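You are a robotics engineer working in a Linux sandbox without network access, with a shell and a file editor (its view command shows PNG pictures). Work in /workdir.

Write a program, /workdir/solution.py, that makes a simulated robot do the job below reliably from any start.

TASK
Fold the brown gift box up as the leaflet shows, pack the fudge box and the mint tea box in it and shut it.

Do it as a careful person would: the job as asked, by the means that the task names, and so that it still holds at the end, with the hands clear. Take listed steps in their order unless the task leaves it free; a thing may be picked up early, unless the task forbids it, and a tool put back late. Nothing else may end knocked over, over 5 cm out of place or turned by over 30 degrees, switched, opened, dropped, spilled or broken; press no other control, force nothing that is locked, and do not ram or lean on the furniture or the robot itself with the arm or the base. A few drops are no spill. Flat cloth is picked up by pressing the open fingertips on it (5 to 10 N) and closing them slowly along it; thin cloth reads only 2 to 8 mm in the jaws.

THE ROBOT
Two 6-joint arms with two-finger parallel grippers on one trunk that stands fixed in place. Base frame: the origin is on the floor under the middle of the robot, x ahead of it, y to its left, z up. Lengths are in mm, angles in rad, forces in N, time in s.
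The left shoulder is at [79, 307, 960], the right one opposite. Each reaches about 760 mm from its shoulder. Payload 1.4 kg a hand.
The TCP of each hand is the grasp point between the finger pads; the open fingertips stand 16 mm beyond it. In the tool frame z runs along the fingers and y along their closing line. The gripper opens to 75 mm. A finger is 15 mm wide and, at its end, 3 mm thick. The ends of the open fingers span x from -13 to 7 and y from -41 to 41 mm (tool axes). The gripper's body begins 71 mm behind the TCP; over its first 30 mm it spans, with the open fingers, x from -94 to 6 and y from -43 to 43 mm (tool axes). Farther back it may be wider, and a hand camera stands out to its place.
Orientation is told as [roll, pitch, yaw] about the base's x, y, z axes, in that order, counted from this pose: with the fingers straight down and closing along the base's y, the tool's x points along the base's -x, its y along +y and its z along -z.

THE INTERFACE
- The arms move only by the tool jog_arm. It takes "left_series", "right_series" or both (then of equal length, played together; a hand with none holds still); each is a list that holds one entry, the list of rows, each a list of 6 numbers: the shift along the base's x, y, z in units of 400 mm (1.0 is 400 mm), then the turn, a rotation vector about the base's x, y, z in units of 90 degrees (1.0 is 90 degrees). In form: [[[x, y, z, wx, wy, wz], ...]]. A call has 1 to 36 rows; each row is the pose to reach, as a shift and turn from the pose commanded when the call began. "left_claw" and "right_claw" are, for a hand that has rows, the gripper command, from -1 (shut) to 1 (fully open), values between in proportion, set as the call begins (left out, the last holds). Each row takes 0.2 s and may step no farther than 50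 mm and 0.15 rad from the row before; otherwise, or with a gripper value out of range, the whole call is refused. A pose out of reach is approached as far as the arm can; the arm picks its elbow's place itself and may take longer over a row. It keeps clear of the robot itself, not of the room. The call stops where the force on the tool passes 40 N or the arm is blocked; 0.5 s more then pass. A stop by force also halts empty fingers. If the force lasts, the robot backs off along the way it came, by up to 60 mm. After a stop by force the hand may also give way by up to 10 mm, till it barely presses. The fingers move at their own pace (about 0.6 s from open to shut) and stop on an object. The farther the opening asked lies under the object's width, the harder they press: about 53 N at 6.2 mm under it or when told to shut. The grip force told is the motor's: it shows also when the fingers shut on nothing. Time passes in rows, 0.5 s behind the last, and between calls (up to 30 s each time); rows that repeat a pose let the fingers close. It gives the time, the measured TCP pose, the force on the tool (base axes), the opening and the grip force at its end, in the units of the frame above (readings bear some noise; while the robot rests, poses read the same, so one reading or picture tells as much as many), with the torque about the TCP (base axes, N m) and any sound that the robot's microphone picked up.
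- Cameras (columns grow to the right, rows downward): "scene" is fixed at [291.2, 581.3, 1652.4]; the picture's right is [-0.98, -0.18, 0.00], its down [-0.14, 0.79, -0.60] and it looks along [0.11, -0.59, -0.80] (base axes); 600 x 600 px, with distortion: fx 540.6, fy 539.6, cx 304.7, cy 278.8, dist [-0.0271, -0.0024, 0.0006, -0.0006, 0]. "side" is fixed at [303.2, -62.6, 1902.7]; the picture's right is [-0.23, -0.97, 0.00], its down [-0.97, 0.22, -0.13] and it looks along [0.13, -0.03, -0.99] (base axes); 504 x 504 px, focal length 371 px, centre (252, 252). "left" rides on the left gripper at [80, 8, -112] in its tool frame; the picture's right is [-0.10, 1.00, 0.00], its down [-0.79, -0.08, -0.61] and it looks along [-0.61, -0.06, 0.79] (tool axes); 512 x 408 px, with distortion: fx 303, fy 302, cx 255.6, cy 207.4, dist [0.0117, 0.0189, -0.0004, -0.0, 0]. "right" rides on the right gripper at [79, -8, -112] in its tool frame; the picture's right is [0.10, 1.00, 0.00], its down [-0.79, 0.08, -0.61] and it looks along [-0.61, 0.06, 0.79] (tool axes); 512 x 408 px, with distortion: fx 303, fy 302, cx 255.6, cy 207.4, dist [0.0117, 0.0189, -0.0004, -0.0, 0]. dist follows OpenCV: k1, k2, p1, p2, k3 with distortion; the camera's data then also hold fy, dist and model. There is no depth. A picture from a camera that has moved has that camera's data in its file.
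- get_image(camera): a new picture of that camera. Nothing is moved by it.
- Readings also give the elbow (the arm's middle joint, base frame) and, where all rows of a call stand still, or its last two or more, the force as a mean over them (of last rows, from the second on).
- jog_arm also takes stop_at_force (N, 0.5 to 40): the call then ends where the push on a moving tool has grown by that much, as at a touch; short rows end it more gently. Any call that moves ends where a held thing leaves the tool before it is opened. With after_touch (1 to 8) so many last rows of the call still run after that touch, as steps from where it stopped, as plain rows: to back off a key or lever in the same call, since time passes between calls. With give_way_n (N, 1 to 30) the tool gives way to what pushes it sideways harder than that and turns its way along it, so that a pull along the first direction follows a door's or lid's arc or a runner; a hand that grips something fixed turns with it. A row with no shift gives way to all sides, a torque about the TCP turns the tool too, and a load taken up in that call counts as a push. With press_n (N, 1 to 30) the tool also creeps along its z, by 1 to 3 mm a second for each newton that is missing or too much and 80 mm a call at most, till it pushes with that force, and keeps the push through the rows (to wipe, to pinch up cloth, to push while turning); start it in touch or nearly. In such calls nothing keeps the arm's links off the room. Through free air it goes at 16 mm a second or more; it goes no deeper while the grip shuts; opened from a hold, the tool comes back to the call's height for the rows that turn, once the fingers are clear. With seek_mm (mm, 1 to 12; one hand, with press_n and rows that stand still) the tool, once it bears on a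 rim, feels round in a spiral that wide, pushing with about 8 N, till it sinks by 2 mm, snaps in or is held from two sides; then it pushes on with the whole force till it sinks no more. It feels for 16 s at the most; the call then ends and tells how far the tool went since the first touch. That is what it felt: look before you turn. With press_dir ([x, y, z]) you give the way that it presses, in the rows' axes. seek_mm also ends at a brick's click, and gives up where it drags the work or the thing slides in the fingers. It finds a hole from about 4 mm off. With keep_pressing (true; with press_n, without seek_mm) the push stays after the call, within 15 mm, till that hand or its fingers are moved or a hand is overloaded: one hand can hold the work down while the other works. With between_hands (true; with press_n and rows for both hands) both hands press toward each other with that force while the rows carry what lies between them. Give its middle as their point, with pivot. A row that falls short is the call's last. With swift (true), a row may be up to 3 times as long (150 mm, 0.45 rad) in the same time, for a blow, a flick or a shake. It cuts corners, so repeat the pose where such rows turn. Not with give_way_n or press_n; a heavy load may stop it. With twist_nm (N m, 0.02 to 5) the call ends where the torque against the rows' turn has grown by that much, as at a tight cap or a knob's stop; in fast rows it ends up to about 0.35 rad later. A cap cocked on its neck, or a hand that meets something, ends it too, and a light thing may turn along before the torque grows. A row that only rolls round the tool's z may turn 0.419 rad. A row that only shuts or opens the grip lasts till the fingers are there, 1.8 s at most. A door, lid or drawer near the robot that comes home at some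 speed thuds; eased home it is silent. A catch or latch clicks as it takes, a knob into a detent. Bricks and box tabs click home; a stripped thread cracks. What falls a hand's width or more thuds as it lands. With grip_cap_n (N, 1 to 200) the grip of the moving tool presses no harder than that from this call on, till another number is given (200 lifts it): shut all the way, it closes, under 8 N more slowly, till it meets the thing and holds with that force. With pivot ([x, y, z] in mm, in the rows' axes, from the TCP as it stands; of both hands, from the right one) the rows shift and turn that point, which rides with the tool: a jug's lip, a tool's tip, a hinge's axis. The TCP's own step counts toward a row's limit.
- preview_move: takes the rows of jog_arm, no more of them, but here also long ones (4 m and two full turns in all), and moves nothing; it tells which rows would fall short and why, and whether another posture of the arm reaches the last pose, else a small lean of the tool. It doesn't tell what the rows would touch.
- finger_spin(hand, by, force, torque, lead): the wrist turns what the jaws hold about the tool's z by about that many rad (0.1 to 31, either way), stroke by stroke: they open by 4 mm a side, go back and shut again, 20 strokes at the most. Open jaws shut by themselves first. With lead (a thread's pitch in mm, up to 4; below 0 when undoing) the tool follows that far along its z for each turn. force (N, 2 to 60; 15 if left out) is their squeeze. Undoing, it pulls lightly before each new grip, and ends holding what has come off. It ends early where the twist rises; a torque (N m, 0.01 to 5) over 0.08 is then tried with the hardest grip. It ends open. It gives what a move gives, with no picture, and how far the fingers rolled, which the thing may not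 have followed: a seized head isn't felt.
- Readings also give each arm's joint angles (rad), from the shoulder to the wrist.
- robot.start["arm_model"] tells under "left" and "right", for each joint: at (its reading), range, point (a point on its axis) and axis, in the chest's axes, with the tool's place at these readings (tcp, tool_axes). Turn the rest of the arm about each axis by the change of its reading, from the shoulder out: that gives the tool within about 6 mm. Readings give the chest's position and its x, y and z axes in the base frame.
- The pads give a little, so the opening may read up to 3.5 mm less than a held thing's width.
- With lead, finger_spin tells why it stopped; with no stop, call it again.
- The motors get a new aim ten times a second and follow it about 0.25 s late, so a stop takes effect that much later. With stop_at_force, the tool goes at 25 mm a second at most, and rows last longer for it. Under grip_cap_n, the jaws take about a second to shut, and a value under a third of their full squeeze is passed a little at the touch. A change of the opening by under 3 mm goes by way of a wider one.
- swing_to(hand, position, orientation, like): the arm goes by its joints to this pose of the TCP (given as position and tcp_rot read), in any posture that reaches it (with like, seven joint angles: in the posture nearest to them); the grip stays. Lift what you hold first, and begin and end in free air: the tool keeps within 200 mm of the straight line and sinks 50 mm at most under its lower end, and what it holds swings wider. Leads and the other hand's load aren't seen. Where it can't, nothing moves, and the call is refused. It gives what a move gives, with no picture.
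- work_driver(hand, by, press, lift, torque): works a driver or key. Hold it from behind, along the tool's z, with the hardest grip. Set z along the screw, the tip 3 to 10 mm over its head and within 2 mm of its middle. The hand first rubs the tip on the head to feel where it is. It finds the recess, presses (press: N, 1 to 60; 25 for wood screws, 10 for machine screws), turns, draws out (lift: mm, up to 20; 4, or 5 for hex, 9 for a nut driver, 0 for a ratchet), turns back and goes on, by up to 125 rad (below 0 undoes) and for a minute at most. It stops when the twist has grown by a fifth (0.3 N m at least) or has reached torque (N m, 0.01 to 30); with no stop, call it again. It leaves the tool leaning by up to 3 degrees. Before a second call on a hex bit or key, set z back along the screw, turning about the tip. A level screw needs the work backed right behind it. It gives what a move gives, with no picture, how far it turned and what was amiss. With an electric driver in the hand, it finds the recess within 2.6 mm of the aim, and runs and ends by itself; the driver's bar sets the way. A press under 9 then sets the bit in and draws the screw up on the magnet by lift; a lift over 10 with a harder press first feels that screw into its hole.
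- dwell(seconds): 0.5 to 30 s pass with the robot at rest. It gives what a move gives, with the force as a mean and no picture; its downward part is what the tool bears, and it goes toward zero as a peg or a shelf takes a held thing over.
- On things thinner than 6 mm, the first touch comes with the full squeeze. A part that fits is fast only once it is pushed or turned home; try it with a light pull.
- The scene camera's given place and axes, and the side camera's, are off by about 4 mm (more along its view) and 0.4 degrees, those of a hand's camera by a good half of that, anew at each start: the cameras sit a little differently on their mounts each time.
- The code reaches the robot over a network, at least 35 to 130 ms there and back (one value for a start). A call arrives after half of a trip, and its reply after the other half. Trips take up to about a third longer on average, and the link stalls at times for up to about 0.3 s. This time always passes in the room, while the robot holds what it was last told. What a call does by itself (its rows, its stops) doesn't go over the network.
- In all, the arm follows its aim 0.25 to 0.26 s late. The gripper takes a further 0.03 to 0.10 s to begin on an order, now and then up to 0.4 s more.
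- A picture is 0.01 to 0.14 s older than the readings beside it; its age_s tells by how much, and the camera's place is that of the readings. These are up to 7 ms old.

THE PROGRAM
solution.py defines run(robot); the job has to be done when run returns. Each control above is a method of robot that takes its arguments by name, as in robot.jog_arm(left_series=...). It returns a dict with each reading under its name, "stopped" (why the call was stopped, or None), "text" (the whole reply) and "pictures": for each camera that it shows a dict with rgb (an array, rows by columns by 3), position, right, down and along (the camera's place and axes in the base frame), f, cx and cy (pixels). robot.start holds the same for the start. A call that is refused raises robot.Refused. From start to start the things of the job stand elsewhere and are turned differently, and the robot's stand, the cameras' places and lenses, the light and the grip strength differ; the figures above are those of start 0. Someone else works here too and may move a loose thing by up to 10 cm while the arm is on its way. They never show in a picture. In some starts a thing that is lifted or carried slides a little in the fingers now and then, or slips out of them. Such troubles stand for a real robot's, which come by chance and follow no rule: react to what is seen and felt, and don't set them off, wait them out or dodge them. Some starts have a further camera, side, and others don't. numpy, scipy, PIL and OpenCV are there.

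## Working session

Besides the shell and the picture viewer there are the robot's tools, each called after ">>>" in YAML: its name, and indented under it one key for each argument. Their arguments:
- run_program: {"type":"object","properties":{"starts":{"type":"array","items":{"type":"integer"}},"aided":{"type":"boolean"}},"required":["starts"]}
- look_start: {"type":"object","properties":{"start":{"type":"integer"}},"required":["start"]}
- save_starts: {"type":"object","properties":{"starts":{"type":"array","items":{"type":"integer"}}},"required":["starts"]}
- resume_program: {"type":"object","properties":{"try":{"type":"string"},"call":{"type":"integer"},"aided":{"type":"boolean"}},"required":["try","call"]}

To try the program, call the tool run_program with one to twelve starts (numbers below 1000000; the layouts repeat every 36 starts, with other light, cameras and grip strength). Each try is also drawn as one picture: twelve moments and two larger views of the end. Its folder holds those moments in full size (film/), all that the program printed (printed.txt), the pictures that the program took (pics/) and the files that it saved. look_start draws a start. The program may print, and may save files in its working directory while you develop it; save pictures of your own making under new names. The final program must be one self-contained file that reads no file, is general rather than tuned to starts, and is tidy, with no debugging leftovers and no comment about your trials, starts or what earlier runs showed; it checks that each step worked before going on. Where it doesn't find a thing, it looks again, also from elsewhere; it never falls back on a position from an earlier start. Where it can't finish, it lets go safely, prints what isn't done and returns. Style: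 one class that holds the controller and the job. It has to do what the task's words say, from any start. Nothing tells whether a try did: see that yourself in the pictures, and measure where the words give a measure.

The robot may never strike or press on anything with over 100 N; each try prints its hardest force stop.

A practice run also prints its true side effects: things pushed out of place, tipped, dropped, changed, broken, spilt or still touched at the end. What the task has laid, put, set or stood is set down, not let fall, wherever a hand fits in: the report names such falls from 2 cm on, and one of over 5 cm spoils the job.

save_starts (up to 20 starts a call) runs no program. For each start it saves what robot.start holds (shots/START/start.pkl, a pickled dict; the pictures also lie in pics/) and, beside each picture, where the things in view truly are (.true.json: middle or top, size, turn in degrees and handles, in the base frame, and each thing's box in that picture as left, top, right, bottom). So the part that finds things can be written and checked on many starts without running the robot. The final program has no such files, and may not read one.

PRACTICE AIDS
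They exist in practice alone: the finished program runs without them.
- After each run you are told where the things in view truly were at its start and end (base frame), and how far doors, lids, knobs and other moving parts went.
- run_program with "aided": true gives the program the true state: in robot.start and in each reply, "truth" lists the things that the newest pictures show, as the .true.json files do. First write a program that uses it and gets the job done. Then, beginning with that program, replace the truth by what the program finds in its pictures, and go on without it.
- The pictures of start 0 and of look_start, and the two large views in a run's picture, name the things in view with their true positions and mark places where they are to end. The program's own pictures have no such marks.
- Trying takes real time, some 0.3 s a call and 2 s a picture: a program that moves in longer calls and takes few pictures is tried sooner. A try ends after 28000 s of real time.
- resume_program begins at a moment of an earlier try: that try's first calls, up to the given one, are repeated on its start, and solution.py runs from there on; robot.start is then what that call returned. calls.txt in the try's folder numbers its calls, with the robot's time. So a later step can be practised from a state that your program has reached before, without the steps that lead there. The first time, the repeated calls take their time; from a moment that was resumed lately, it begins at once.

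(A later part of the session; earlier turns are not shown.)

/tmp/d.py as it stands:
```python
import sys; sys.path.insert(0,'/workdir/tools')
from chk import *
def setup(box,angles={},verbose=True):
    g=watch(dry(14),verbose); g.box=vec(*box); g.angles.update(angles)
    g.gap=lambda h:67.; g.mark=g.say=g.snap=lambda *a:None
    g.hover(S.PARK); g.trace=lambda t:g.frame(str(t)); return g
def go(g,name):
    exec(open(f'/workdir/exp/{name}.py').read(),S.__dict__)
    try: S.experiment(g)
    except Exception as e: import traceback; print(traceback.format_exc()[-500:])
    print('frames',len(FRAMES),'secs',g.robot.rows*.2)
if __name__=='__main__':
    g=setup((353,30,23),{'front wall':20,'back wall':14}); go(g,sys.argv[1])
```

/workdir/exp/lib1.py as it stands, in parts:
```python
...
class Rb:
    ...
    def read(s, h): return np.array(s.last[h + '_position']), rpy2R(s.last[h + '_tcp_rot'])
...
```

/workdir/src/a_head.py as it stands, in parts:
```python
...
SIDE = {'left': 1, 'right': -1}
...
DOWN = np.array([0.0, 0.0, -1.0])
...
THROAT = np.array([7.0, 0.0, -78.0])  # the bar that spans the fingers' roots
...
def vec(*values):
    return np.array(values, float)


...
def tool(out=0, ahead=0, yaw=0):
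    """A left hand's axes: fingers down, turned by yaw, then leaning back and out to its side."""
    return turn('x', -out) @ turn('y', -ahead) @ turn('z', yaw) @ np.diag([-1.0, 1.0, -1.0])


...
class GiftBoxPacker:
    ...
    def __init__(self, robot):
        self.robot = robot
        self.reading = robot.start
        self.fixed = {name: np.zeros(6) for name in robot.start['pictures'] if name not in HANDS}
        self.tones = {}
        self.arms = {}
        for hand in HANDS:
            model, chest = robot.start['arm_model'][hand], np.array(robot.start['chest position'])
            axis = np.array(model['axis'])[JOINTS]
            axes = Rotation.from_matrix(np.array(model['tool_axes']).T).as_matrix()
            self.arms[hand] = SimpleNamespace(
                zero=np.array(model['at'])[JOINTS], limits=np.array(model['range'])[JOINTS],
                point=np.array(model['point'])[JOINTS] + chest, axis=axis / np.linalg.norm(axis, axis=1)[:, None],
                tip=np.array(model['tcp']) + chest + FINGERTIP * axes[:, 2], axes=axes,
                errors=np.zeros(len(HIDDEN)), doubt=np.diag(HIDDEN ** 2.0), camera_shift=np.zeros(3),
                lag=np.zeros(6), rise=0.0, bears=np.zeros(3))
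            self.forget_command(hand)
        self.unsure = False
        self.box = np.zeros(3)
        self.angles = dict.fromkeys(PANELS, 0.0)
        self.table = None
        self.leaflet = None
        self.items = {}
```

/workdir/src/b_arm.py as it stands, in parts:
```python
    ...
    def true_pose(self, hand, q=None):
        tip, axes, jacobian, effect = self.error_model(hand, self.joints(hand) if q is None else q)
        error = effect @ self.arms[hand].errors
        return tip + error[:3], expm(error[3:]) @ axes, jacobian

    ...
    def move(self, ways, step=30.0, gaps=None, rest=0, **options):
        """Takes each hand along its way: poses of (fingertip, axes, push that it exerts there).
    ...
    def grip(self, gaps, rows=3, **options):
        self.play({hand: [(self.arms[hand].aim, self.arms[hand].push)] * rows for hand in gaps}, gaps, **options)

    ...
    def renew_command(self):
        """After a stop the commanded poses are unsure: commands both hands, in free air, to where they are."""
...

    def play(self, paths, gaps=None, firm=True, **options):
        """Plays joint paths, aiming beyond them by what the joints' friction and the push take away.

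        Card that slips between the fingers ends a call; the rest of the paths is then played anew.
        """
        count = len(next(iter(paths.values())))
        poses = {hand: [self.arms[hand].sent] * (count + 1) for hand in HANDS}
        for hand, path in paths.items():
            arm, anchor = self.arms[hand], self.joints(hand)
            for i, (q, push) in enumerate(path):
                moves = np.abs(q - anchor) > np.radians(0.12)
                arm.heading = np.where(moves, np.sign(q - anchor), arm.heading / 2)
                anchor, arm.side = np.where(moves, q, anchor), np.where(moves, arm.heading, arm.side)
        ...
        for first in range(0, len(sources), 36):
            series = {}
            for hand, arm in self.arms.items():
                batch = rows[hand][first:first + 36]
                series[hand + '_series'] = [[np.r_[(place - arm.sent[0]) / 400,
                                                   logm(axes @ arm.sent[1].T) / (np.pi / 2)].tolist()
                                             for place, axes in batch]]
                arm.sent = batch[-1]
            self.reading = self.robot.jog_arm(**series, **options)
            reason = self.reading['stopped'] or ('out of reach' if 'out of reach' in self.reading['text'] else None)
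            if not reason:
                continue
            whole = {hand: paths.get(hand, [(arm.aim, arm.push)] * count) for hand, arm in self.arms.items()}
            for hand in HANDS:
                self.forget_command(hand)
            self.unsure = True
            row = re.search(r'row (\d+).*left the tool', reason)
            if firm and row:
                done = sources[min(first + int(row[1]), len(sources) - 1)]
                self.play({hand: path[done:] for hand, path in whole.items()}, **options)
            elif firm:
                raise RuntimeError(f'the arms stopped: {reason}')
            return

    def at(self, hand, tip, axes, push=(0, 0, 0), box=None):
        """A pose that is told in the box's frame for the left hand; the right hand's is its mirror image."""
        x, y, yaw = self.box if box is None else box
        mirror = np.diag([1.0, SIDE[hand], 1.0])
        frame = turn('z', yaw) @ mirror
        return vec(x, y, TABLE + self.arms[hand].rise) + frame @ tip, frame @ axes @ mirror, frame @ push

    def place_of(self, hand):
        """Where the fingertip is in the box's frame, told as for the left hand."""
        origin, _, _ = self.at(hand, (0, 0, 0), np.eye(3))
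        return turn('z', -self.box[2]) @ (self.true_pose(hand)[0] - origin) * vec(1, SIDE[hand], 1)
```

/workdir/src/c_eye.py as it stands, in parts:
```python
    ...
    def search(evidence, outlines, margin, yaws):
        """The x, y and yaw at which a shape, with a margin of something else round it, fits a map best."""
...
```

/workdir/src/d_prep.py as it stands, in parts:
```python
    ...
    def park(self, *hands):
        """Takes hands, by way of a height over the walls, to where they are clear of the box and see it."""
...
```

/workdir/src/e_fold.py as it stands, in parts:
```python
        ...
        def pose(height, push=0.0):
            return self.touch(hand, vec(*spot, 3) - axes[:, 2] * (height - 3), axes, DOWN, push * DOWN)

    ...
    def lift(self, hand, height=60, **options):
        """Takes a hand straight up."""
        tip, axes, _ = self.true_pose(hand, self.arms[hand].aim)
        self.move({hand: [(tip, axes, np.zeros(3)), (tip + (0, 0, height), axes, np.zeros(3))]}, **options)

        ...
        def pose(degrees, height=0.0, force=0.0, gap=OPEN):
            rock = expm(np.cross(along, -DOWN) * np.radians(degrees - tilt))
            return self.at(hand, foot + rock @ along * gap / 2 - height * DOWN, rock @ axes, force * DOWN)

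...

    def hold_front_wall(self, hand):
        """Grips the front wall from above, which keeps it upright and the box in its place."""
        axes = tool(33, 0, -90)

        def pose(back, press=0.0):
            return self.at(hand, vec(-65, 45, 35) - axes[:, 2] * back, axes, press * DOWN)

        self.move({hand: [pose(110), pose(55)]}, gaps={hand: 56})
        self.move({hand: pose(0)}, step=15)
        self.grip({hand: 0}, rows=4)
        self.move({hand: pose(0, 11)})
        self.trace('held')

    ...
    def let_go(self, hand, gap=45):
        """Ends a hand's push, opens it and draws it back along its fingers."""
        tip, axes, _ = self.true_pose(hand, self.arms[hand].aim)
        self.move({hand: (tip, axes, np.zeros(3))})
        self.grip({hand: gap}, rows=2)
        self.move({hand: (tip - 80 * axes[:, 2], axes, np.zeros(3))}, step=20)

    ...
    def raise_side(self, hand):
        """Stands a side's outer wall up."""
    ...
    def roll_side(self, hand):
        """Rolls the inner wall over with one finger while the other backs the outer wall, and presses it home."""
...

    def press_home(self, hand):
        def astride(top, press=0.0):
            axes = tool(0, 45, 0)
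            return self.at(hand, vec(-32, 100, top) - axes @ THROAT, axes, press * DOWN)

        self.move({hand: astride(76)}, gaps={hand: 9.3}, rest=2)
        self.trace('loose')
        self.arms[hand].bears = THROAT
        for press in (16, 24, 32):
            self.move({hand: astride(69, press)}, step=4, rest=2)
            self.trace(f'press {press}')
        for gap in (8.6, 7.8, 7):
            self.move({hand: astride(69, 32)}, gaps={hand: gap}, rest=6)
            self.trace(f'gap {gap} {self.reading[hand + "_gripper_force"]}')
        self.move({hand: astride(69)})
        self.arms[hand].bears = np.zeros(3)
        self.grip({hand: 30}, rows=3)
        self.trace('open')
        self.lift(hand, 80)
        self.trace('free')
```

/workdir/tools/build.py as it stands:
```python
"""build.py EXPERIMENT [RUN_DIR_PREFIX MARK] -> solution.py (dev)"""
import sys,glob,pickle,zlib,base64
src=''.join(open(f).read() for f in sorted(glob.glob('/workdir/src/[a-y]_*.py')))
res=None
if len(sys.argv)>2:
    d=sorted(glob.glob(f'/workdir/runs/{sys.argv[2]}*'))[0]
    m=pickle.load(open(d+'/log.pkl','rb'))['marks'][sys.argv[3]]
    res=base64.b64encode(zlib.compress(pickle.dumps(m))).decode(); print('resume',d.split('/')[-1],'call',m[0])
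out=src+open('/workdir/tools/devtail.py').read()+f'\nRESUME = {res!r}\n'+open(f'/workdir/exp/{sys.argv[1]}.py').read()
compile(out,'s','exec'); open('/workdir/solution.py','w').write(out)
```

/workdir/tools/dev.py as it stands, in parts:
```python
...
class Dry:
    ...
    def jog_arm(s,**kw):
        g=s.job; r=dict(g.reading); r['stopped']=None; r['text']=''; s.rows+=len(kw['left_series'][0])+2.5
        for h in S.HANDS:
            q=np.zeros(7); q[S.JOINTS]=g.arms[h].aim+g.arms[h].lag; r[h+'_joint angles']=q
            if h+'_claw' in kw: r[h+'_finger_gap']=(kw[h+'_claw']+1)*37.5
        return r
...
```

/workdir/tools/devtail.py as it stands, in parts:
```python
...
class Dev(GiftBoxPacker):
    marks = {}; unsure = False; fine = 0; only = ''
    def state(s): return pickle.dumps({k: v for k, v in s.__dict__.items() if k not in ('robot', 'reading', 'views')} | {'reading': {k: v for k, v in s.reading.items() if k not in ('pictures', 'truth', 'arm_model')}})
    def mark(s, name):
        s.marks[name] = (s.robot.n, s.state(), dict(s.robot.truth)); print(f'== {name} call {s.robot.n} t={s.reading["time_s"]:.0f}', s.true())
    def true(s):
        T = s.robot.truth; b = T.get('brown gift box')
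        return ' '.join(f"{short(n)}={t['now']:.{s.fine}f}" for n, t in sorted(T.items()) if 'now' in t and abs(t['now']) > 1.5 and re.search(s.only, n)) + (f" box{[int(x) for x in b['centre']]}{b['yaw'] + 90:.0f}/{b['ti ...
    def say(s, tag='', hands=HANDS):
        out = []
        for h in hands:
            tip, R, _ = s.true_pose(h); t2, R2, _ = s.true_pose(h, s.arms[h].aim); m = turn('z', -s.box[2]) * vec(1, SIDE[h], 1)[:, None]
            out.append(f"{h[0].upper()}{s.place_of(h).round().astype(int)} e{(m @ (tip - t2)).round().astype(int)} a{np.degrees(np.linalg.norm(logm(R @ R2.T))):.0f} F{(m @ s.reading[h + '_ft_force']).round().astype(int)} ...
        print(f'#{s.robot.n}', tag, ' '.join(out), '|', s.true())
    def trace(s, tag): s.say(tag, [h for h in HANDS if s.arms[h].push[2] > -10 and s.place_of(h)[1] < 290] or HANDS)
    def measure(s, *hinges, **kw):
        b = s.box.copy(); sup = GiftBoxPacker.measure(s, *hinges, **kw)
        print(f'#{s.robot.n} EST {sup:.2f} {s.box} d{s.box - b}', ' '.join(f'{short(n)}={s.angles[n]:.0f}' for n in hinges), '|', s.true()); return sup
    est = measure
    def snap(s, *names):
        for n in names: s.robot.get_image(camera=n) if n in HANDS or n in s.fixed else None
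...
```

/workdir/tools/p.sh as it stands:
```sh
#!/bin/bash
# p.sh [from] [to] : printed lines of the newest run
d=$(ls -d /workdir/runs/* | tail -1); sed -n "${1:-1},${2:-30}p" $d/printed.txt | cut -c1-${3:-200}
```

View /workdir/start0/pics/000_scene.png

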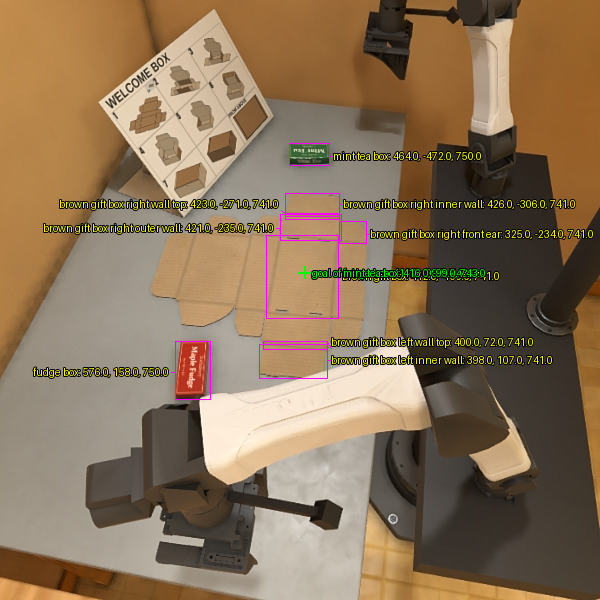

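```bash
cd /workdir && cat runs/042_start14/printed.txt | cut -c1-220; tail -30 runs/042_start14/calls.txt | cut -c1-200; ls runs/042_start14/film
```

```text
#237 EST 0.57 [408.1   7.4   3.7] d[-2.   1.9 -1. ] Rouwa=52 Rinwa=15 | bawa=85.7 Rinwa=22.7 Rouwa=48.6 box[407, 2, 742]4/0
#239 roll 60 R[13 97 77] e[-2  5 -2] a1 F[-4  3  2] g74.3 | bawa=86.3 Rinwa=51.6 Rouwa=90.4 Rwato=14.7 box[407, 2, 742]4/0
#240 roll 90 R[16 83 65] e[1 0 5] a0 F[0 1 3] g66.2 | bawa=86.4 Rinwa=74.8 Rouwa=90.5 Rwato=13.5 box[407, 2, 742]4/0
#241 roll 120 R[19 81 53] e[ 4 -2  7] a1 F[0 2 3] g50.5 | bawa=86.5 Rinwa=102.2 Rouwa=90.4 Rwato=13.0 box[407, 2, 742]4/0
#242 roll 150 R[19 90 38] e[4 0 6] a1 F[0 0 3] g34.7 | bawa=86.7 Rinwa=135.3 Rouwa=89.2 Rwato=9.2 box[407, 3, 742]4/0
   #243 NOTE ['stopped in row 4 (right hand): the held thing left the tool; the commanded pose is now the measured one']
#244 roll 170 R[20 97 33] e[ 5 -1  7] a2 F[-1  0  5] g17.4 | bawa=86.9 Rinwa=128.9 Rouwa=90.4 Rwato=37.6 box[408, 3, 741]4/0
== rolled call 244 t=420 bawa=86.9 Rinwa=128.9 Rouwa=90.4 Rwato=37.6 box[408, 3, 741]4/0
#245 loose R[ 27 101  31] e[-1  1  5] a0 F[-4  4  4] g10.1 | bawa=86.9 Rinwa=123.8 Rouwa=90.5 Rwato=53.0 box[412, 2, 741]6/0
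   #246 NOTE ['stopped in row 6 (right hand): the held thing left the tool; the commanded pose is now the measured one']
#247 press 16 L[19 97 39] e[ 3 -1  2] a2 F[-3  2 18] g2.3 R[ 31 101  21] e[3 1 2] a1 F[-2 -1 19] g9.2 | bawa=87.3 Rinwa=113.7 Rouwa=90.3 Rwato=66.2 box[412, 2, 741]6/0
#248 press 24 L[19 97 40] e[ 4 -1  2] a2 F[-2  0 16] g2.3 R[ 29 103  19] e[1 3 1] a1 F[-1  0 23] g9.3 | bawa=87.3 Rinwa=109.0 Rouwa=89.9 Rwato=71.1 box[412, 2, 741]6/0
#249 press 32 L[19 97 40] e[ 4 -1  2] a2 F[-2  1 16] g2.3 R[ 29 103  16] e[ 0  3 -2] a1 F[ 1 -1 27] g9.6 | bawa=87.4 Rinwa=101.6 Rouwa=89.7 Rwato=78.7 box[412, 2, 741]6/0
   #250 NOTE ['heard: click, click']
#250 gap 8.6 7.1 L[19 97 40] e[ 4 -1  2] a2 F[-2  1 15] g2.3 R[ 28 103  16] e[ 0  3 -3] a1 F[ 1  0 28] g9.6 | bawa=87.5 Rinwa=100.1 Rouwa=89.7 Rwato=80.2 box[412, 2, 741]6/0
#251 gap 7.8 13.7 L[19 97 40] e[ 4 -1  2] a2 F[-2  0 15] g2.3 R[ 29 104  16] e[ 1  4 -3] a1 F[ 0 -1 28] g9.3 | bawa=87.5 Rinwa=100.0 Rouwa=89.8 Rwato=80.3 box[412, 2, 741]6/0
#252 gap 7 18.8 L[19 98 39] e[ 3 -1  1] a2 F[-2  1 16] g2.3 R[ 29 104  16] e[ 1  4 -3] a1 F[ 0 -1 28] g9.2 | bawa=87.6 Rinwa=100.0 Rouwa=89.9 Rwato=80.3 box[412, 2, 741]6/0
#254 open R[ 28 100  18] e[ 0  0 -1] a0 F[ 0  0 -1] g30.2 | bawa=87.7 Rinwa=99.6 Rouwa=89.6 Rwato=79.7 box[412, 2, 741]6/0
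#255 free R[ 34  98 105] e[ 5 -2  6] a2 F[-1  1 -1] g30.2 | bawa=87.7 Rinwa=99.6 Rouwa=89.6 Rwato=79.7 box[412, 2, 742]6/0
== side call 255 t=439 bawa=87.7 Rinwa=99.6 Rouwa=89.6 Rwato=79.7 box[412, 2, 742]6/0
226 394.9 s get_image
227 395.0 s get_image
228 395.1 s get_image
229 395.3 s get_image
230 399.0 s jog_arm
231 400.4 s jog_arm
232 401.8 s jog_arm
233 404.3 s jog_arm
234 404.4 s get_image
235 404.6 s get_image
236 404.7 s get_image
237 404.8 s get_image
238 406.8 s jog_arm
239 410.5 s jog_arm
240 411.9 s jog_arm
241 413.8 s jog_arm
242 415.9 s jog_arm
243 418.1 s jog_arm
244 419.8 s jog_arm
245 421.6 s jog_arm
246 423.6 s jog_arm
247 425.3 s jog_arm
248 426.8 s jog_arm
249 428.2 s jog_arm
250 430.3 s jog_arm
251 432.3 s jog_arm
252 434.3 s jog_arm
253 436.5 s jog_arm
254 437.7 s jog_arm
255 439.1 s jog_arm
00_395s.png
01_395s.png
02_405s.png
03_405s.png
04_405s.png
05_405s.png
06_427s.png
07_427s.png
08_427s.png
09_427s.png
10_439s.png
11_439s.png
```

View /workdir/runs/042_start14/film.png

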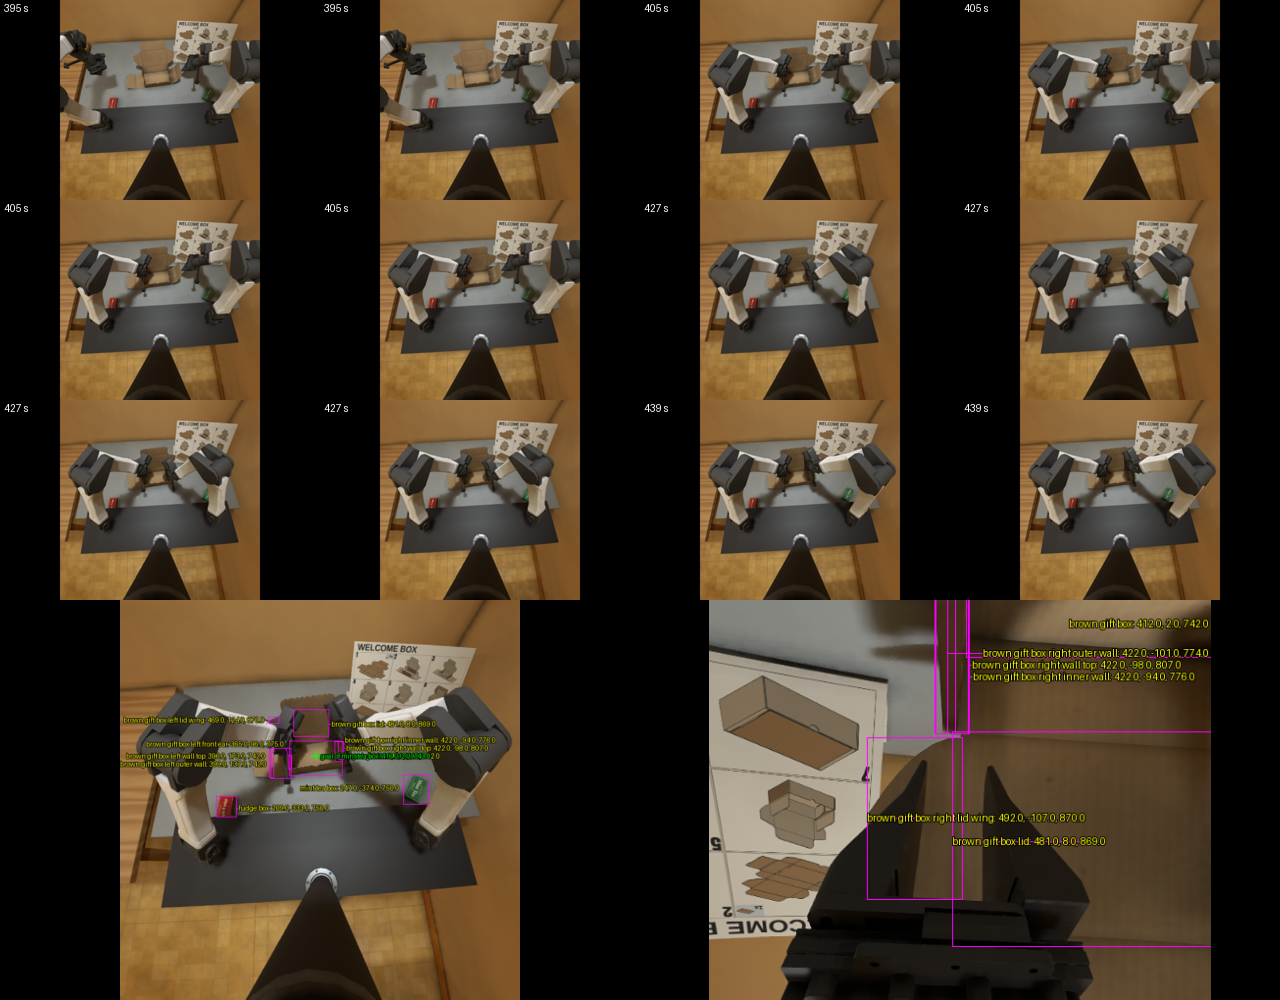

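```bash
cd /workdir && python3 - <<'E'
import re
p='src/e_fold.py'; s=open(p).read()
i=s.index('    def press_home')
s=s[:i]+'''    def press_home(self, hand):
        """Presses a rolled side wall down with the gripper's throat, squeezing it lightly, till its tabs click in."""
        def astride(top, press=0.0):
            axes = tool(0, 45, 0)
            return self.at(hand, vec(-32, 100, top) - axes @ THROAT, axes, press * DOWN)

        self.clicks = 0
        self.move({hand: astride(76)}, gaps={hand: 9.3}, rest=2)
        self.trace('loose')
        self.arms[hand].bears = THROAT
        for press, gap in ((16, 9.3), (26, 9.3), (32, 9.3), (32, 8.6), (35, 8.0), (37, 9.3)):
            self.move({hand: astride(69, press)}, step=4, gaps={hand: gap}, rest=4)
            self.trace(f'press {press} {gap}')
            if self.clicks >= 2:
                break
        self.move({hand: astride(69)})
        self.arms[hand].bears = np.zeros(3)
        self.grip({hand: 30})
        self.lift(hand, 80)
        self.angles.update({'back wall': 88, 'front wall': 88, f'{hand} outer wall': 90, f'{hand} wall top': 80,
                            f'{hand} inner wall': 100})
        self.trace('free')
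'''
open(p,'w').write(s)
p='src/b_arm.py'; s=open(p).read()
s=s.replace("""            self.reading = self.robot.jog_arm(**series, **options)
""","""            self.reading = self.robot.jog_arm(**series, **options)
            self.clicks += self.reading['text'].count('click')
""")
open(p,'w').write(s)
p='src/a_head.py'; s=open(p).read()
s=s.replace("        self.unsure = False\n","        self.unsure = False\n        self.clicks = 0\n")
open(p,'w').write(s)
p='tools/devtail.py'; s=open(p).read()
s=s.replace("unsure = False;","unsure = False; clicks = 0;")
open(p,'w').write(s)
E
cat > exp/j1.py <<'E'
def experiment(g):
    Dev.only = 'left (outer|inner|wall|back|front)|k wall|t wall'; Dev.fine = 0
    g.angles.update({'back wall': 88, 'front wall': 88, 'right outer wall': 90, 'right wall top': 80, 'right inner wall': 100})
    g.let_go('left', 30); g.park(); g.renew_command(); g.measure()
    g.hold_front_wall('right')
    g.mark('held')
    g.raise_side('left')
    g.mark('raised')
    g.roll_side('left')
    g.mark('rolled')
    g.press_home('left')
    g.let_go('right'); g.park(); g.renew_command(); g.measure()
    Dev.only = ''
    g.mark('sides')
E
cat > /tmp/d2.py <<'E'
import sys; sys.path.insert(0,'/tmp')
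from d import *
S.Dev=types.SimpleNamespace()
g=setup((412,2,6),{'front wall':86,'back wall':88,'right back ear':90,'right front ear':90,'left back ear':90,'left front ear':90,'left inner wall':21}); go(g,sys.argv[1])
E
python3 /tmp/d2.py j1; grep -c click runs/042_start14/printed.txt; python3 - <<'E'
import pickle
L=pickle.load(open('/workdir/runs/042_start14/log.pkl','rb'))
for e in L['log']:
    if e[0]==250: print(e[3]['text'])
E
```

```text
call 1 hover<setup : joint 7 r4
call 4 let_go<experiment : joint 7 l4
call 5 park<experiment : joint 7 l4
call 8 grip<hold_front_wall : r.f+/frwa, r.f-/frwa
call 9 hold_front_wall<experiment : r.f+/frwa, r.f-/frwa
call 10 raise_side<experiment : r.f+/frwa, r.f-/frwa
call 11 feel_table<raise_side : r.f+/frwa, r.f-/frwa
call 12 raise_side<experiment : r.f+/frwa, r.f-/frwa, l.f-/Linwa
call 13 raise_side<experiment : l.f+/Linwa, l.f-/Linwa, r.f+/frwa, r.f-/frwa
call 14 raise_side<experiment : r.f+/frwa, r.f-/frwa
call 15 raise_side<experiment : r.f+/frwa, r.f-/frwa
call 16 raise_side<experiment : r.f+/frwa, r.f-/frwa
call 17 roll_side<experiment : r.f+/frwa, r.f-/frwa
call 18 roll_side<experiment : r.f+/frwa, r.f-/frwa, l.f-/Linwa, l.f+/Linwa, l.body/Linwa
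call 19 roll_side<experiment : l.f+/Linwa, l.body/Linwa, r.f+/frwa, r.f-/frwa
call 20 roll_side<experiment : l.f+/Linwa, l.body/Linwa, r.f+/frwa, r.f-/frwa
call 21 roll_side<experiment : l.f+/Lfrea, l.f+/Lbaea, r.f+/frwa, r.f-/frwa
call 22 roll_side<experiment : l.f+/Lfrea, l.f+/Lbaea, r.f+/frwa, r.f-/frwa
call 23 press_home<experiment : l.body/Linwa, r.f+/frwa, r.f-/frwa
call 24 press_home<experiment : l.body/Linwa, r.f+/frwa, r.f-/frwa
call 25 press_home<experiment : l.body/Linwa, r.f+/frwa, r.f-/frwa
call 26 press_home<experiment : trunk 21 l.cam/cmd, l.body/Linwa, r.f+/frwa, r.f-/frwa
call 27 press_home<experiment : trunk 21 l.cam/cmd, l.f+/Lfrea, l.f+/Lbaea, l.f-/Lfrea, l.f-/Lbaea, l.body/Linwa, r.f+/frwa, r.f-/frwa
call 28 press_home<experiment : trunk 15 l.cam/cmd, l.f+/Lfrea, l.f+/Lbaea, l.f-/Lfrea, l.f-/Lbaea, l.body/Linwa, r.f+/frwa, r.f-/frwa
call 29 press_home<experiment : trunk 12 l.cam/cmd, l.body/Linwa, r.f+/frwa, r.f-/frwa
call 30 press_home<experiment : trunk 18 l.cam/cmd, l.body/Linwa, r.f+/frwa, r.f-/frwa
call 31 grip<press_home : l.f+/Louwa, l.body/Linwa
call 32 lift<press_home : l.f+/Louwa, l.body/Linwa, r.f+/frwa, r.f-/frwa
call 33 let_go<experiment : r.f+/frwa, r.f-/frwa
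frames 19 secs 72.60000000000001
1
time_s: 430.3
left_position: [410.0, 107.4, 784.2]
left_tcp_rot: [0.08, -0.496, 0.035]
left_ft_force: [-2.1, 0.9, 15.4]
left_moment: [-0.35, -0.75, 0.17]
left_finger_gap: 2.3
left_gripper_force: 50.1
left_joint angles: [0.588, 0.545, 0.0, 1.984, 0.244, 1.92, 0.578]
left_elbow: [191.2, 214.7, 1185.5]
right_position: [428.5, -103.4, 754.9]
right_tcp_rot: [-0.047, -0.731, 0.086]
right_ft_force: [1.2, 0.3, 27.8]
right_moment: [-0.14, 1.0, -0.1]
right_finger_gap: 9.6
right_gripper_force: 7.1
right_joint angles: [0.599, 0.597, 0.0, 2.204, -0.304, 1.948, 0.403]
right_elbow: [199.9, -206.0, 1178.1]
left joints allow a turn about the tool's z of: [2.793, -1.396]
right joints allow a turn about the tool's z of: [1.571, -2.618]
chest position: [-0.8, 0.1, 960.0]
chest axes: [[1.0, 0.0, 0.0007], [0.0, 1.0, -0.0001], [-0.0007, 0.0001, 1.0]]
head pan, tilt: [-0.065, 1.213]
heard: click, click
```

```bash
cd /workdir && python3 - <<'E'
p='src/e_fold.py'; s=open(p).read()
s=s.replace('''    def hold_front_wall(self, hand):
        """Grips the front wall from above, which keeps it upright and the box in its place."""''','''    def hold_front_wall(self, hand, place):
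        """Grips the front wall from above, slides the box to this place and holds it down there."""''')
s=s.replace('''        self.move({hand: pose(0, 11)})
''','''        self.box = np.array(place, float)
        self.move({hand: [pose(0), pose(0, 11)]}, step=10)
''')
open(p,'w').write(s)
E
sed -i "s/g.hold_front_wall('right')/g.hold_front_wall('right', (420, 0, -2))/" exp/j1.py; python3 /tmp/d2.py j1 | grep -E "trunk|arms|joint|Trace|Error"; python3 tools/build.py j1 042 side
```

```text
call 1 hover<setup : joint 7 r4
call 4 let_go<experiment : joint 7 l4
call 5 park<experiment : joint 7 l4
call 26 press_home<experiment : trunk 28 l.cam/cmd, l.body/Linwa, r.f+/frwa, r.f-/frwa
call 27 press_home<experiment : trunk 28 l.cam/cmd, l.f+/Lfrea, l.f+/Lbaea, l.f-/Lfrea, l.f-/Lbaea, l.body/Linwa, r.f+/frwa, r.f-/frwa
call 28 press_home<experiment : trunk 19 l.cam/cmd, l.f+/Lfrea, l.f+/Lbaea, l.f-/Lfrea, l.f-/Lbaea, l.body/Linwa, r.f+/frwa, r.f-/frwa
call 29 press_home<experiment : trunk 14 l.cam/cmd, l.body/Linwa, r.f+/frwa, r.f-/frwa
call 30 press_home<experiment : trunk 24 l.cam/cmd, l.body/Linwa, r.f+/frwa, r.f-/frwa
resume 042_start14 call 255
```

>>> resume_program:
  try: "042_start14"
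  call: 255
  aided: true

```text
start 14: the program ran to its end; ended at 504 s after 41 calls; force stops 1, the hardest at 40 N; side effects: welcome box front is still touched; welcome box left side is still touched; welcome box left inner is still touched; welcome box left roll is still touched; picture: runs/043_start14/film.png
truly, at the start (base frame, mm): brown gift box middle [305.0, -44.0, 741.0], turned -75.0 degrees; fudge box middle [209.0, 333.0, 750.0], turned -4.0 degrees; brown gift box inside top [309.0, -43.0, 743.0], turned -75.0 degrees; mint tea box middle [247.0, -374.0, 750.0], turned 145.0 degrees; brown gift box left outer wall middle [268.0, 87.0, 741.0], turned to 0.0 degrees (shut 90.0, open 0.0); brown gift box left back ear middle [362.0, 105.0, 741.0], turned to 0.0 degrees (shut 90.0, open 0.0); brown gift box left wall top middle [259.0, 122.0, 741.0], turned to 0.0 degrees (shut 90.0, open 0.0); brown gift box left inner wall middle [249.0, 156.0, 741.0], turned to 0.0 degrees (shut 90.0, open 0.0); brown gift box back wall middle [398.0, -18.0, 741.0], turned to -0.0 degrees (shut 90.0, open 0.0); brown gift box left front ear middle [179.0, 55.0, 741.0], turned to -0.0 degrees (shut 90.0, open 0.0); brown gift box left lid wing middle [459.0, 119.0, 741.0], turned to 0.0 degrees (shut 90.0, open 0.0); brown gift box right front ear middle [247.0, -193.0, 741.0], turned to -0.0 degrees (shut 90.0, open 0.0); brown gift box right outer wall middle [341.0, -175.0, 741.0], turned to 0.0 degrees (shut 90.0, open 0.0); brown gift box right wall top middle [351.0, -210.0, 741.0], turned to 0.0 degrees (shut 90.0, open 0.0); brown gift box front wall middle [212.0, -70.0, 741.0], turned to 0.0 degrees (shut 90.0, open 0.0);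 brown gift box lid middle [489.0, 7.0, 741.0], turned to -0.0 degrees (shut 90.0, open 0.0)
truly, at the end (base frame, mm): brown gift box middle [426.0, -7.0, 741.0], turned -93.0 degrees; fudge box middle [209.0, 333.0, 750.0], turned -4.0 degrees; mint tea box middle [247.0, -374.0, 750.0], turned 145.0 degrees; brown gift box left back ear middle [468.0, 90.0, 774.0], turned to 89.6 degrees (shut 90.0, open 0.0); brown gift box left outer wall middle [432.0, 96.0, 774.0], turned to 89.9 degrees (shut 90.0, open 0.0); brown gift box left inner wall middle [431.0, 89.0, 776.0], turned to 107.4 degrees (shut 90.0, open 0.0); brown gift box left wall top middle [432.0, 92.0, 808.0], turned to 72.7 degrees (shut 90.0, open 0.0); brown gift box front wall middle [361.0, -3.0, 774.0], turned to 88.8 degrees (shut 90.0, open 0.0); brown gift box left front ear middle [396.0, 95.0, 773.0], turned to 89.6 degrees (shut 90.0, open 0.0); brown gift box right inner wall middle [420.0, -104.0, 776.0], turned to 100.0 degrees (shut 90.0, open 0.0); brown gift box right wall top middle [420.0, -107.0, 807.0], turned to 79.3 degrees (shut 90.0, open 0.0); brown gift box right outer wall middle [419.0, -111.0, 774.0], turned to 89.7 degrees (shut 90.0, open 0.0); brown gift box back wall middle [491.0, -11.0, 774.0], turned to 87.5 degrees (shut 90.0, open 0.0); brown gift box left lid wing middle [502.0, 104.0, 870.0], turned to 1.0 degrees (shut 90.0, open 0.0); brown gift box right back ear middle [456.0, -110.0, 774.0], turned to 89.6 degrees (shut 90.0, open 0.0); brown gift box lid middle [495.0, -12.0, 869.0], turned to 0.2 degrees (shut 90.0, open 0.0)
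truly, parts that move: brown gift box left outer wall turns from 90 (shut) to 0 (open) degrees: 0 at the start, 0 to 90.4 on the way, 89.9 at the end; brown gift box left back ear turns from 90 (shut) to 0 (open) degrees: 0 at the start, 0 to 92.5 on the way, 89.6 at the end; brown gift box left wall top turns from 90 (shut) to 0 (open) degrees: 0 at the start, 0 to 72.7 on the way, 72.7 at the end; brown gift box left inner wall turns from 90 (shut) to 0 (open) degrees: 0 at the start, 0 to 132 on the way, 107.4 at the end; brown gift box back wall turns from 90 (shut) to 0 (open) degrees: -0 at the start, -0 to 87.7 on the way, 87.5 at the end; brown gift box left front ear turns from 90 (shut) to 0 (open) degrees: -0 at the start, -0 to 93.1 on the way, 89.6 at the end; brown gift box left lid wing turns from 90 (shut) to 0 (open) degrees: 0 at the start, 0 to 1.1 on the way, 1 at the end; brown gift box right front ear turns from 90 (shut) to 0 (open) degrees: -0 at the start, -0 to 94.5 on the way, 89.5 at the end
 a1 F[-3  4  2] g74.8 | bawa=88 frwa=90 Lbaea=90 Lfrea=93 Linwa=49 Louwa=90 Lwato=14 Rwato=80 box[423, -6, 741]-2/0
#288 roll 90 L[18 82 66] e[ 3 -1  6] a1 F[0 2 4] g65.9 | bawa=88 frwa=90 Lbaea=90 Lfrea=93 Linwa=70 Louwa=90 Lwato=18 Rwato=80 box[423, -6, 741]-2/0
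#289 roll 120 L[20 77 54] e[ 5 -7  8] a2 F[0 1 3] g49.9 | bawa=88 frwa=90 Lbaea=90 Lfrea=93 Linwa=99 Louwa=90 Lwato=17 Rwato=79 box[423, -6, 741]-2/0
#290 roll 150 L[21 85 40] e[ 6 -6  8] a2 F[0 0 3] g32.1 | bawa=88 frwa=90 Lbaea=90 Lfrea=91 Linwa=132 Louwa=89 Lwato=14 Rwato=79 box[423, -6, 741]-2/0
   #291 NOTE ['stopped in row 4 (left hand): the held thing left the tool; the commanded pose is now the measured one']
#292 roll 170 L[23 91 38] e[ 8 -7 13] a3 F[-1  0  5] g17.8 | bawa=88 frwa=90 Lbaea=90 Lfrea=90 Linwa=129 Louwa=90 Lwato=37 Rwato=79 box[423, -6, 741]-2/0
== rolled call 292 t=498 bawa=88 frwa=90 Lbaea=90 Lfrea=90 Linwa=129 Louwa=90 Lwato=37 Rwato=79 box[423, -6, 741]-2/0
#293 loose L[29 92 36] e[ 0 -8 10] a2 F[-5  2  4] g10.4 | bawa=88 frwa=90 Lbaea=90 Lfrea=90 Linwa=124 Louwa=90 Lwato=51 Rwato=79 box[425, -8, 741]-4/0
   #294 NOTE ['stopped in row 8 (left hand): the held thing left the tool; the commanded pose is now the measured one']
#295 press 16 9.3 L[31 92 24] e[ 3 -8  5] a2 F[-2 -4 21] g13.2 R[-65  49  35] e[3 0 0] a1 F[ 0 -2 13] g2.0 | bawa=88 frwa=90 Lbaea=90 Lfrea=90 Linwa=108 Louwa=90 Lwato=68 Rwato=79 box[425, -8, 741]-4/0
   #296 NOTE ['stopped in row 3 (right hand): the force on the tool passed its limit at 40 N (the readings are from after the stop); the commanded pose is now the measured one']
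y", line 1014, in press_home
    self.move({hand: astride(69, press)}, step=4, gaps={hand: gap}, rest=4)
    ~~~~~~~~~^^^^^^^^^^^^^^^^^^^^^^^^^^^^^^^^^^^^^^^^^^^^^^^^^^^^^^^^^^^^^^
  File "solution.py", line 242, in move
    self.play({hand: path + path[-1:] * rest for hand, path in paths.items()}, gaps, **options)
    ~~~~~~~~~^^^^^^^^^^^^^^^^^^^^^^^^^^^^^^^^^^^^^^^^^^^^^^^^^^^^^^^^^^^^^^^^^^^^^^^^^^^^^^^^^^
  File "solution.py", line 323, in play
    raise RuntimeError(f'the arms stopped: {reason}')
RuntimeError: the arms stopped: stopped in row 3 (right hand): the force on the tool passed its limit at 40 N (the readings are from after the stop); the commanded pose is now the measured one

#296 died L[37 91 29] e[0 0 0] a0 F[-2 -1  6] g9.5 R[-65  47  36] e[0 0 0] a0 F[-1  1  4] g2.1 | bawa=88 frwa=89 Lbaea=90 Lfrea=90 Linwa=107 Louwa=90 Lwato=73 Rwato=79 box[426, -7, 741]-3/0
```

```bash
cd /workdir && tools/p.sh 1 22 200; python3 - <<'E'
import pickle,numpy as np
L=pickle.load(open('/workdir/runs/043_start14/log.pkl','rb'))
for e in L['log']:
    if e[0]>=293: 
        r=e[3]; print(e[0],r['time_s'],r['left_position'],r['left_ft_force'],r['right_position'],r['right_ft_force'],r['right_moment'],len(e[2]['left_series'][0]), np.array(e[2]['right_series'][0])[:,:3].round(3)[[0,-1]]*400, np.array(e[2]['left_series'][0])[:,:3].round(3)[[0,-1]]*400)
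E
```

```text
#265 EST 0.57 [414.2   5.2   6. ] d[ 6.1 -2.1  2.3]  | bawa=88 frwa=86 Lbaea=84 Lfrea=93 Linwa=20 Rwato=80 box[413, 2, 741]6/0
#269 held L[-54 352 186] e[-1 -1 -1] a1 F[1 0 0] g29.9 R[-65  45  35] e[0 0 0] a1 F[ 1  0 11] g2.0 | bawa=88 frwa=90 Lbaea=83 Lfrea=93 Linwa=20 Rwato=80 box[420, -3, 741]-1/0
== held call 269 t=457 bawa=88 frwa=90 Lbaea=83 Lfrea=93 Linwa=20 Rwato=80 box[420, -3, 741]-1/0
#274 EST 0.50 [420.4   0.8  -1.2] d[0.4 0.8 0.8] Linwa=20 | bawa=88 frwa=90 Lbaea=83 Lfrea=93 Linwa=20 Rwato=80 box[420, -3, 741]-1/0
#275 felt -0.6 L[  1 259   3] e[-3  1 -2] a1 F[-1  0  6] g0.1 | bawa=88 frwa=90 Lbaea=83 Lfrea=93 Linwa=20 Rwato=80 box[420, -3, 741]-1/0
#277 lifted L[  3 137 108] e[-1 -1  2] a1 F[-1  1  0] g0.1 | bawa=88 frwa=90 Lbaea=86 Lfrea=93 Linwa=38 Louwa=56 Lwato=8 Rwato=80 box[421, -4, 741]-1/0
#278 deep L[ -9 176  16] e[-5 -1 -1] a1 F[-1  0  0] g0.1 | bawa=88 frwa=90 Lbaea=84 Lfrea=93 Linwa=22 Louwa=26 Rwato=80 box[421, -4, 742]-1/0
#279 up L[  4 103  76] e[-1  5  1] a1 F[-3  6  2] g0.1 | bawa=88 frwa=90 Lbaea=90 Lfrea=93 Linwa=22 Louwa=90 Lwato=4 Rwato=80 box[422, -5, 741]-2/0
#281 rests L[  6 183  89] e[8 0 5] a2 F[ 0 -1 -1] g0.1 | bawa=88 frwa=90 Lbaea=85 Lfrea=93 Linwa=22 Louwa=49 Rwato=80 box[423, -6, 741]-2/0
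== raised call 281 t=484 bawa=88 frwa=90 Lbaea=85 Lfrea=93 Linwa=22 Louwa=49 Rwato=80 box[423, -6, 741]-2/0
#285 EST 0.33 [424.2   2.2  -3.5] d[ 3.8  1.4 -2.4] Louwa=48 Linwa=29 | bawa=88 frwa=90 Lbaea=85 Lfrea=93 Linwa=22 Louwa=49 Rwato=80 box[423, -6, 741]-2/0
#287 roll 60 L[12 95 77] e[-3  3 -2] a1 F[-3  4  2] g74.8 | bawa=88 frwa=90 Lbaea=90 Lfrea=93 Linwa=49 Louwa=90 Lwato=14 Rwato=80 box[423, -6, 741]-2/0
#288 roll 90 L[18 82 66] e[ 3 -1  6] a1 F[0 2 4] g65.9 | bawa=88 frwa=90 Lbaea=90 Lfrea=93 Linwa=70 Louwa=90 Lwato=18 Rwato=80 box[423, -6, 741]-2/0
#289 roll 120 L[20 77 54] e[ 5 -7  8] a2 F[0 1 3] g49.9 | bawa=88 frwa=90 Lbaea=90 Lfrea=93 Linwa=99 Louwa=90 Lwato=17 Rwato=79 box[423, -6, 741]-2/0
#290 roll 150 L[21 85 40] e[ 6 -6  8] a2 F[0 0 3] g32.1 | bawa=88 frwa=90 Lbaea=90 Lfrea=91 Linwa=132 Louwa=89 Lwato=14 Rwato=79 box[423, -6, 741]-2/0
   #291 NOTE ['stopped in row 4 (left hand): the held thing left the tool; the commanded pose is now the measured one']
#292 roll 170 L[23 91 38] e[ 8 -7 13] a3 F[-1  0  5] g17.8 | bawa=88 frwa=90 Lbaea=90 Lfrea=90 Linwa=129 Louwa=90 Lwato=37 Rwato=79 box[423, -6, 741]-2/0
== rolled call 292 t=498 bawa=88 frwa=90 Lbaea=90 Lfrea=90 Linwa=129 Louwa=90 Lwato=37 Rwato=79 box[423, -6, 741]-2/0
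#293 loose L[29 92 36] e[ 0 -8 10] a2 F[-5  2  4] g10.4 | bawa=88 frwa=90 Lbaea=90 Lfrea=90 Linwa=124 Louwa=90 Lwato=51 Rwato=79 box[425, -8, 741]-4/0
   #294 NOTE ['stopped in row 8 (left hand): the held thing left the tool; the commanded pose is now the measured one']
#295 press 16 9.3 L[31 92 24] e[ 3 -8  5] a2 F[-2 -4 21] g13.2 R[-65  49  35] e[3 0 0] a1 F[ 0 -2 13] g2.0 | bawa=88 frwa=90 Lbaea=90 Lfrea=90 Linwa=108 Louwa=90 Lwato=68 Rwato=79 box[425, -8, 741]-4/
   #296 NOTE ['stopped in row 3 (right hand): the force on the tool passed its limit at 40 N (the readings are from after the stop); the commanded pose is now the measured one']
293 499.4 [450.6, 95.3, 775.7] [-5.1, 2.0, 4.4] [356.2, -59.1, 783.8] [1.5, 0.3, 11.2] [0.1, 0.12, -0.28] 3 [[-1.6  3.2  0.8]
 [ 0.8  3.6  0.8]] [[24.4 -6.   8. ]
 [24.4 -7.6 13.2]]
294 501.6 [453.1, 95.4, 762.8] [-3.6, 0.5, 4.4] [357.0, -57.4, 785.2] [-0.6, -0.4, 2.3] [0.16, -0.07, -0.15] 8 [[-2.4 -0.4  0. ]
 [ 0.8  0.  -0. ]] [[-12.    9.6 -21.2]
 [-56.4  30.4 -57.6]]
295 503.3 [449.1, 98.1, 758.8] [-1.8, -3.5, 20.8] [355.7, -59.0, 783.4] [-0.4, 1.6, 13.4] [-0.07, 0.07, -0.24] 3 [[-12.  -10.8 -12. ]
 [-36.4 -32.  -35.6]] [[-24.   16.8 -22.4]
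 [-72.4  50.4 -66.8]]
296 504.3 [453.4, 96.1, 761.7] [-1.9, -1.3, 6.2] [357.0, -57.3, 785.0] [-1.2, -1.1, 3.8] [0.11, -0.25, -0.21] 7 [[2.  1.2 3.6]
 [7.2 2.8 6.8]] [[  0.4   0.8  -2.8]
 [-26.   10.4 -13.6]]
```

View /workdir/runs/043_start14/film.png

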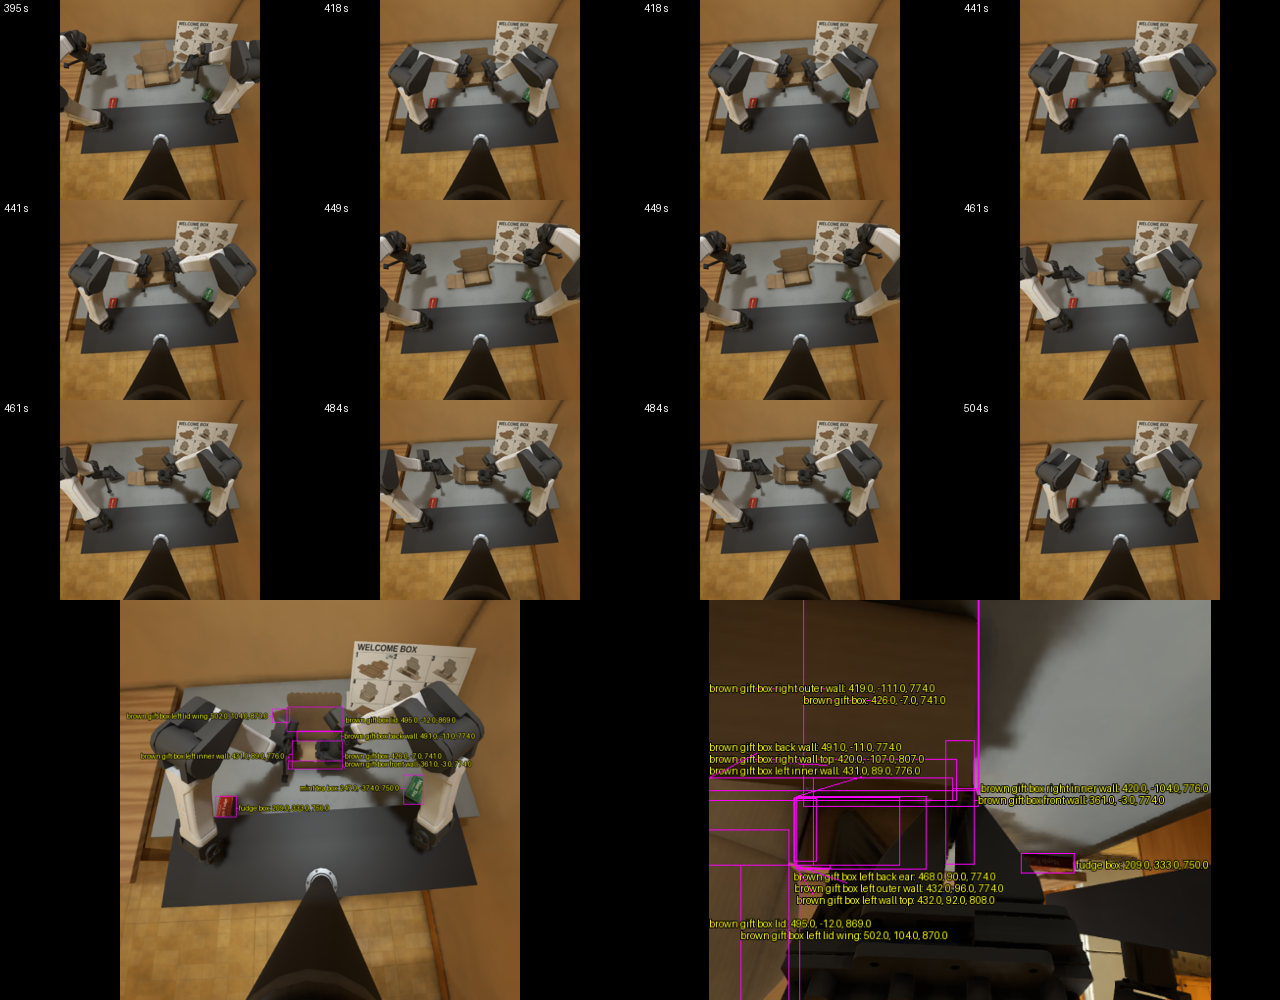

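```bash
cd /workdir && python3 - <<'E'
p='src/e_fold.py'; s=open(p).read()
s=s.replace('''        self.clicks = 0
        self.move({hand: astride(76)}, gaps={hand: 9.3}, rest=2)
''','''        self.clicks = 0
        self.move({hand: astride(76)}, gaps={hand: 9.3}, rest=2)
        self.box[1] += SIDE[hand] * (self.place_of(hand)[1] - 100)
''')
open(p,'w').write(s)
p='src/b_arm.py'; s=open(p).read()
s=s.replace("def play(self, paths, gaps=None, firm=True, **options):","def play(self, paths, gaps=None, firm=True, tries=4, **options):")
s=s.replace("""        Card that slips between the fingers ends a call; the rest of the paths is then played anew.
""","""        A jolt, or card that slips between the fingers, ends a call; the rest of the paths is then played anew.
""")
old=s[s.index("            row = re.search(r'row"):s.index("    def at(self")]
new='''            if not firm:
                return
            row = re.search(r'row (\\d+).*(left the tool|force on the tool)', reason)
            done = sources[min(first + int(row[1]), len(sources) - 1)] if row else 0
            astray = max(np.linalg.norm(self.true_pose(hand)[0] - self.true_pose(hand, path[done][0])[0])
                         for hand, path in whole.items())
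            if not row or astray > 35 or tries == 1:
                raise RuntimeError(f'the arms stopped: {reason}')
            return self.play({hand: path[done:] for hand, path in whole.items()}, tries=tries - 1, **options)

'''
s=s.replace(old,new)
open(p,'w').write(s)
E
cat > exp/j2.py <<'E'
def experiment(g):
    Dev.only = 'left (outer|inner|wall)|k wall'; Dev.fine = 1
    g.let_go('right'); g.park('right')
    g.press_home('left')
    g.park(); g.renew_command(); g.measure()
    Dev.only = ''
    g.mark('sides')
E
python3 tools/build.py j2 043 rolled
```

```text
resume 043_start14 call 292
```

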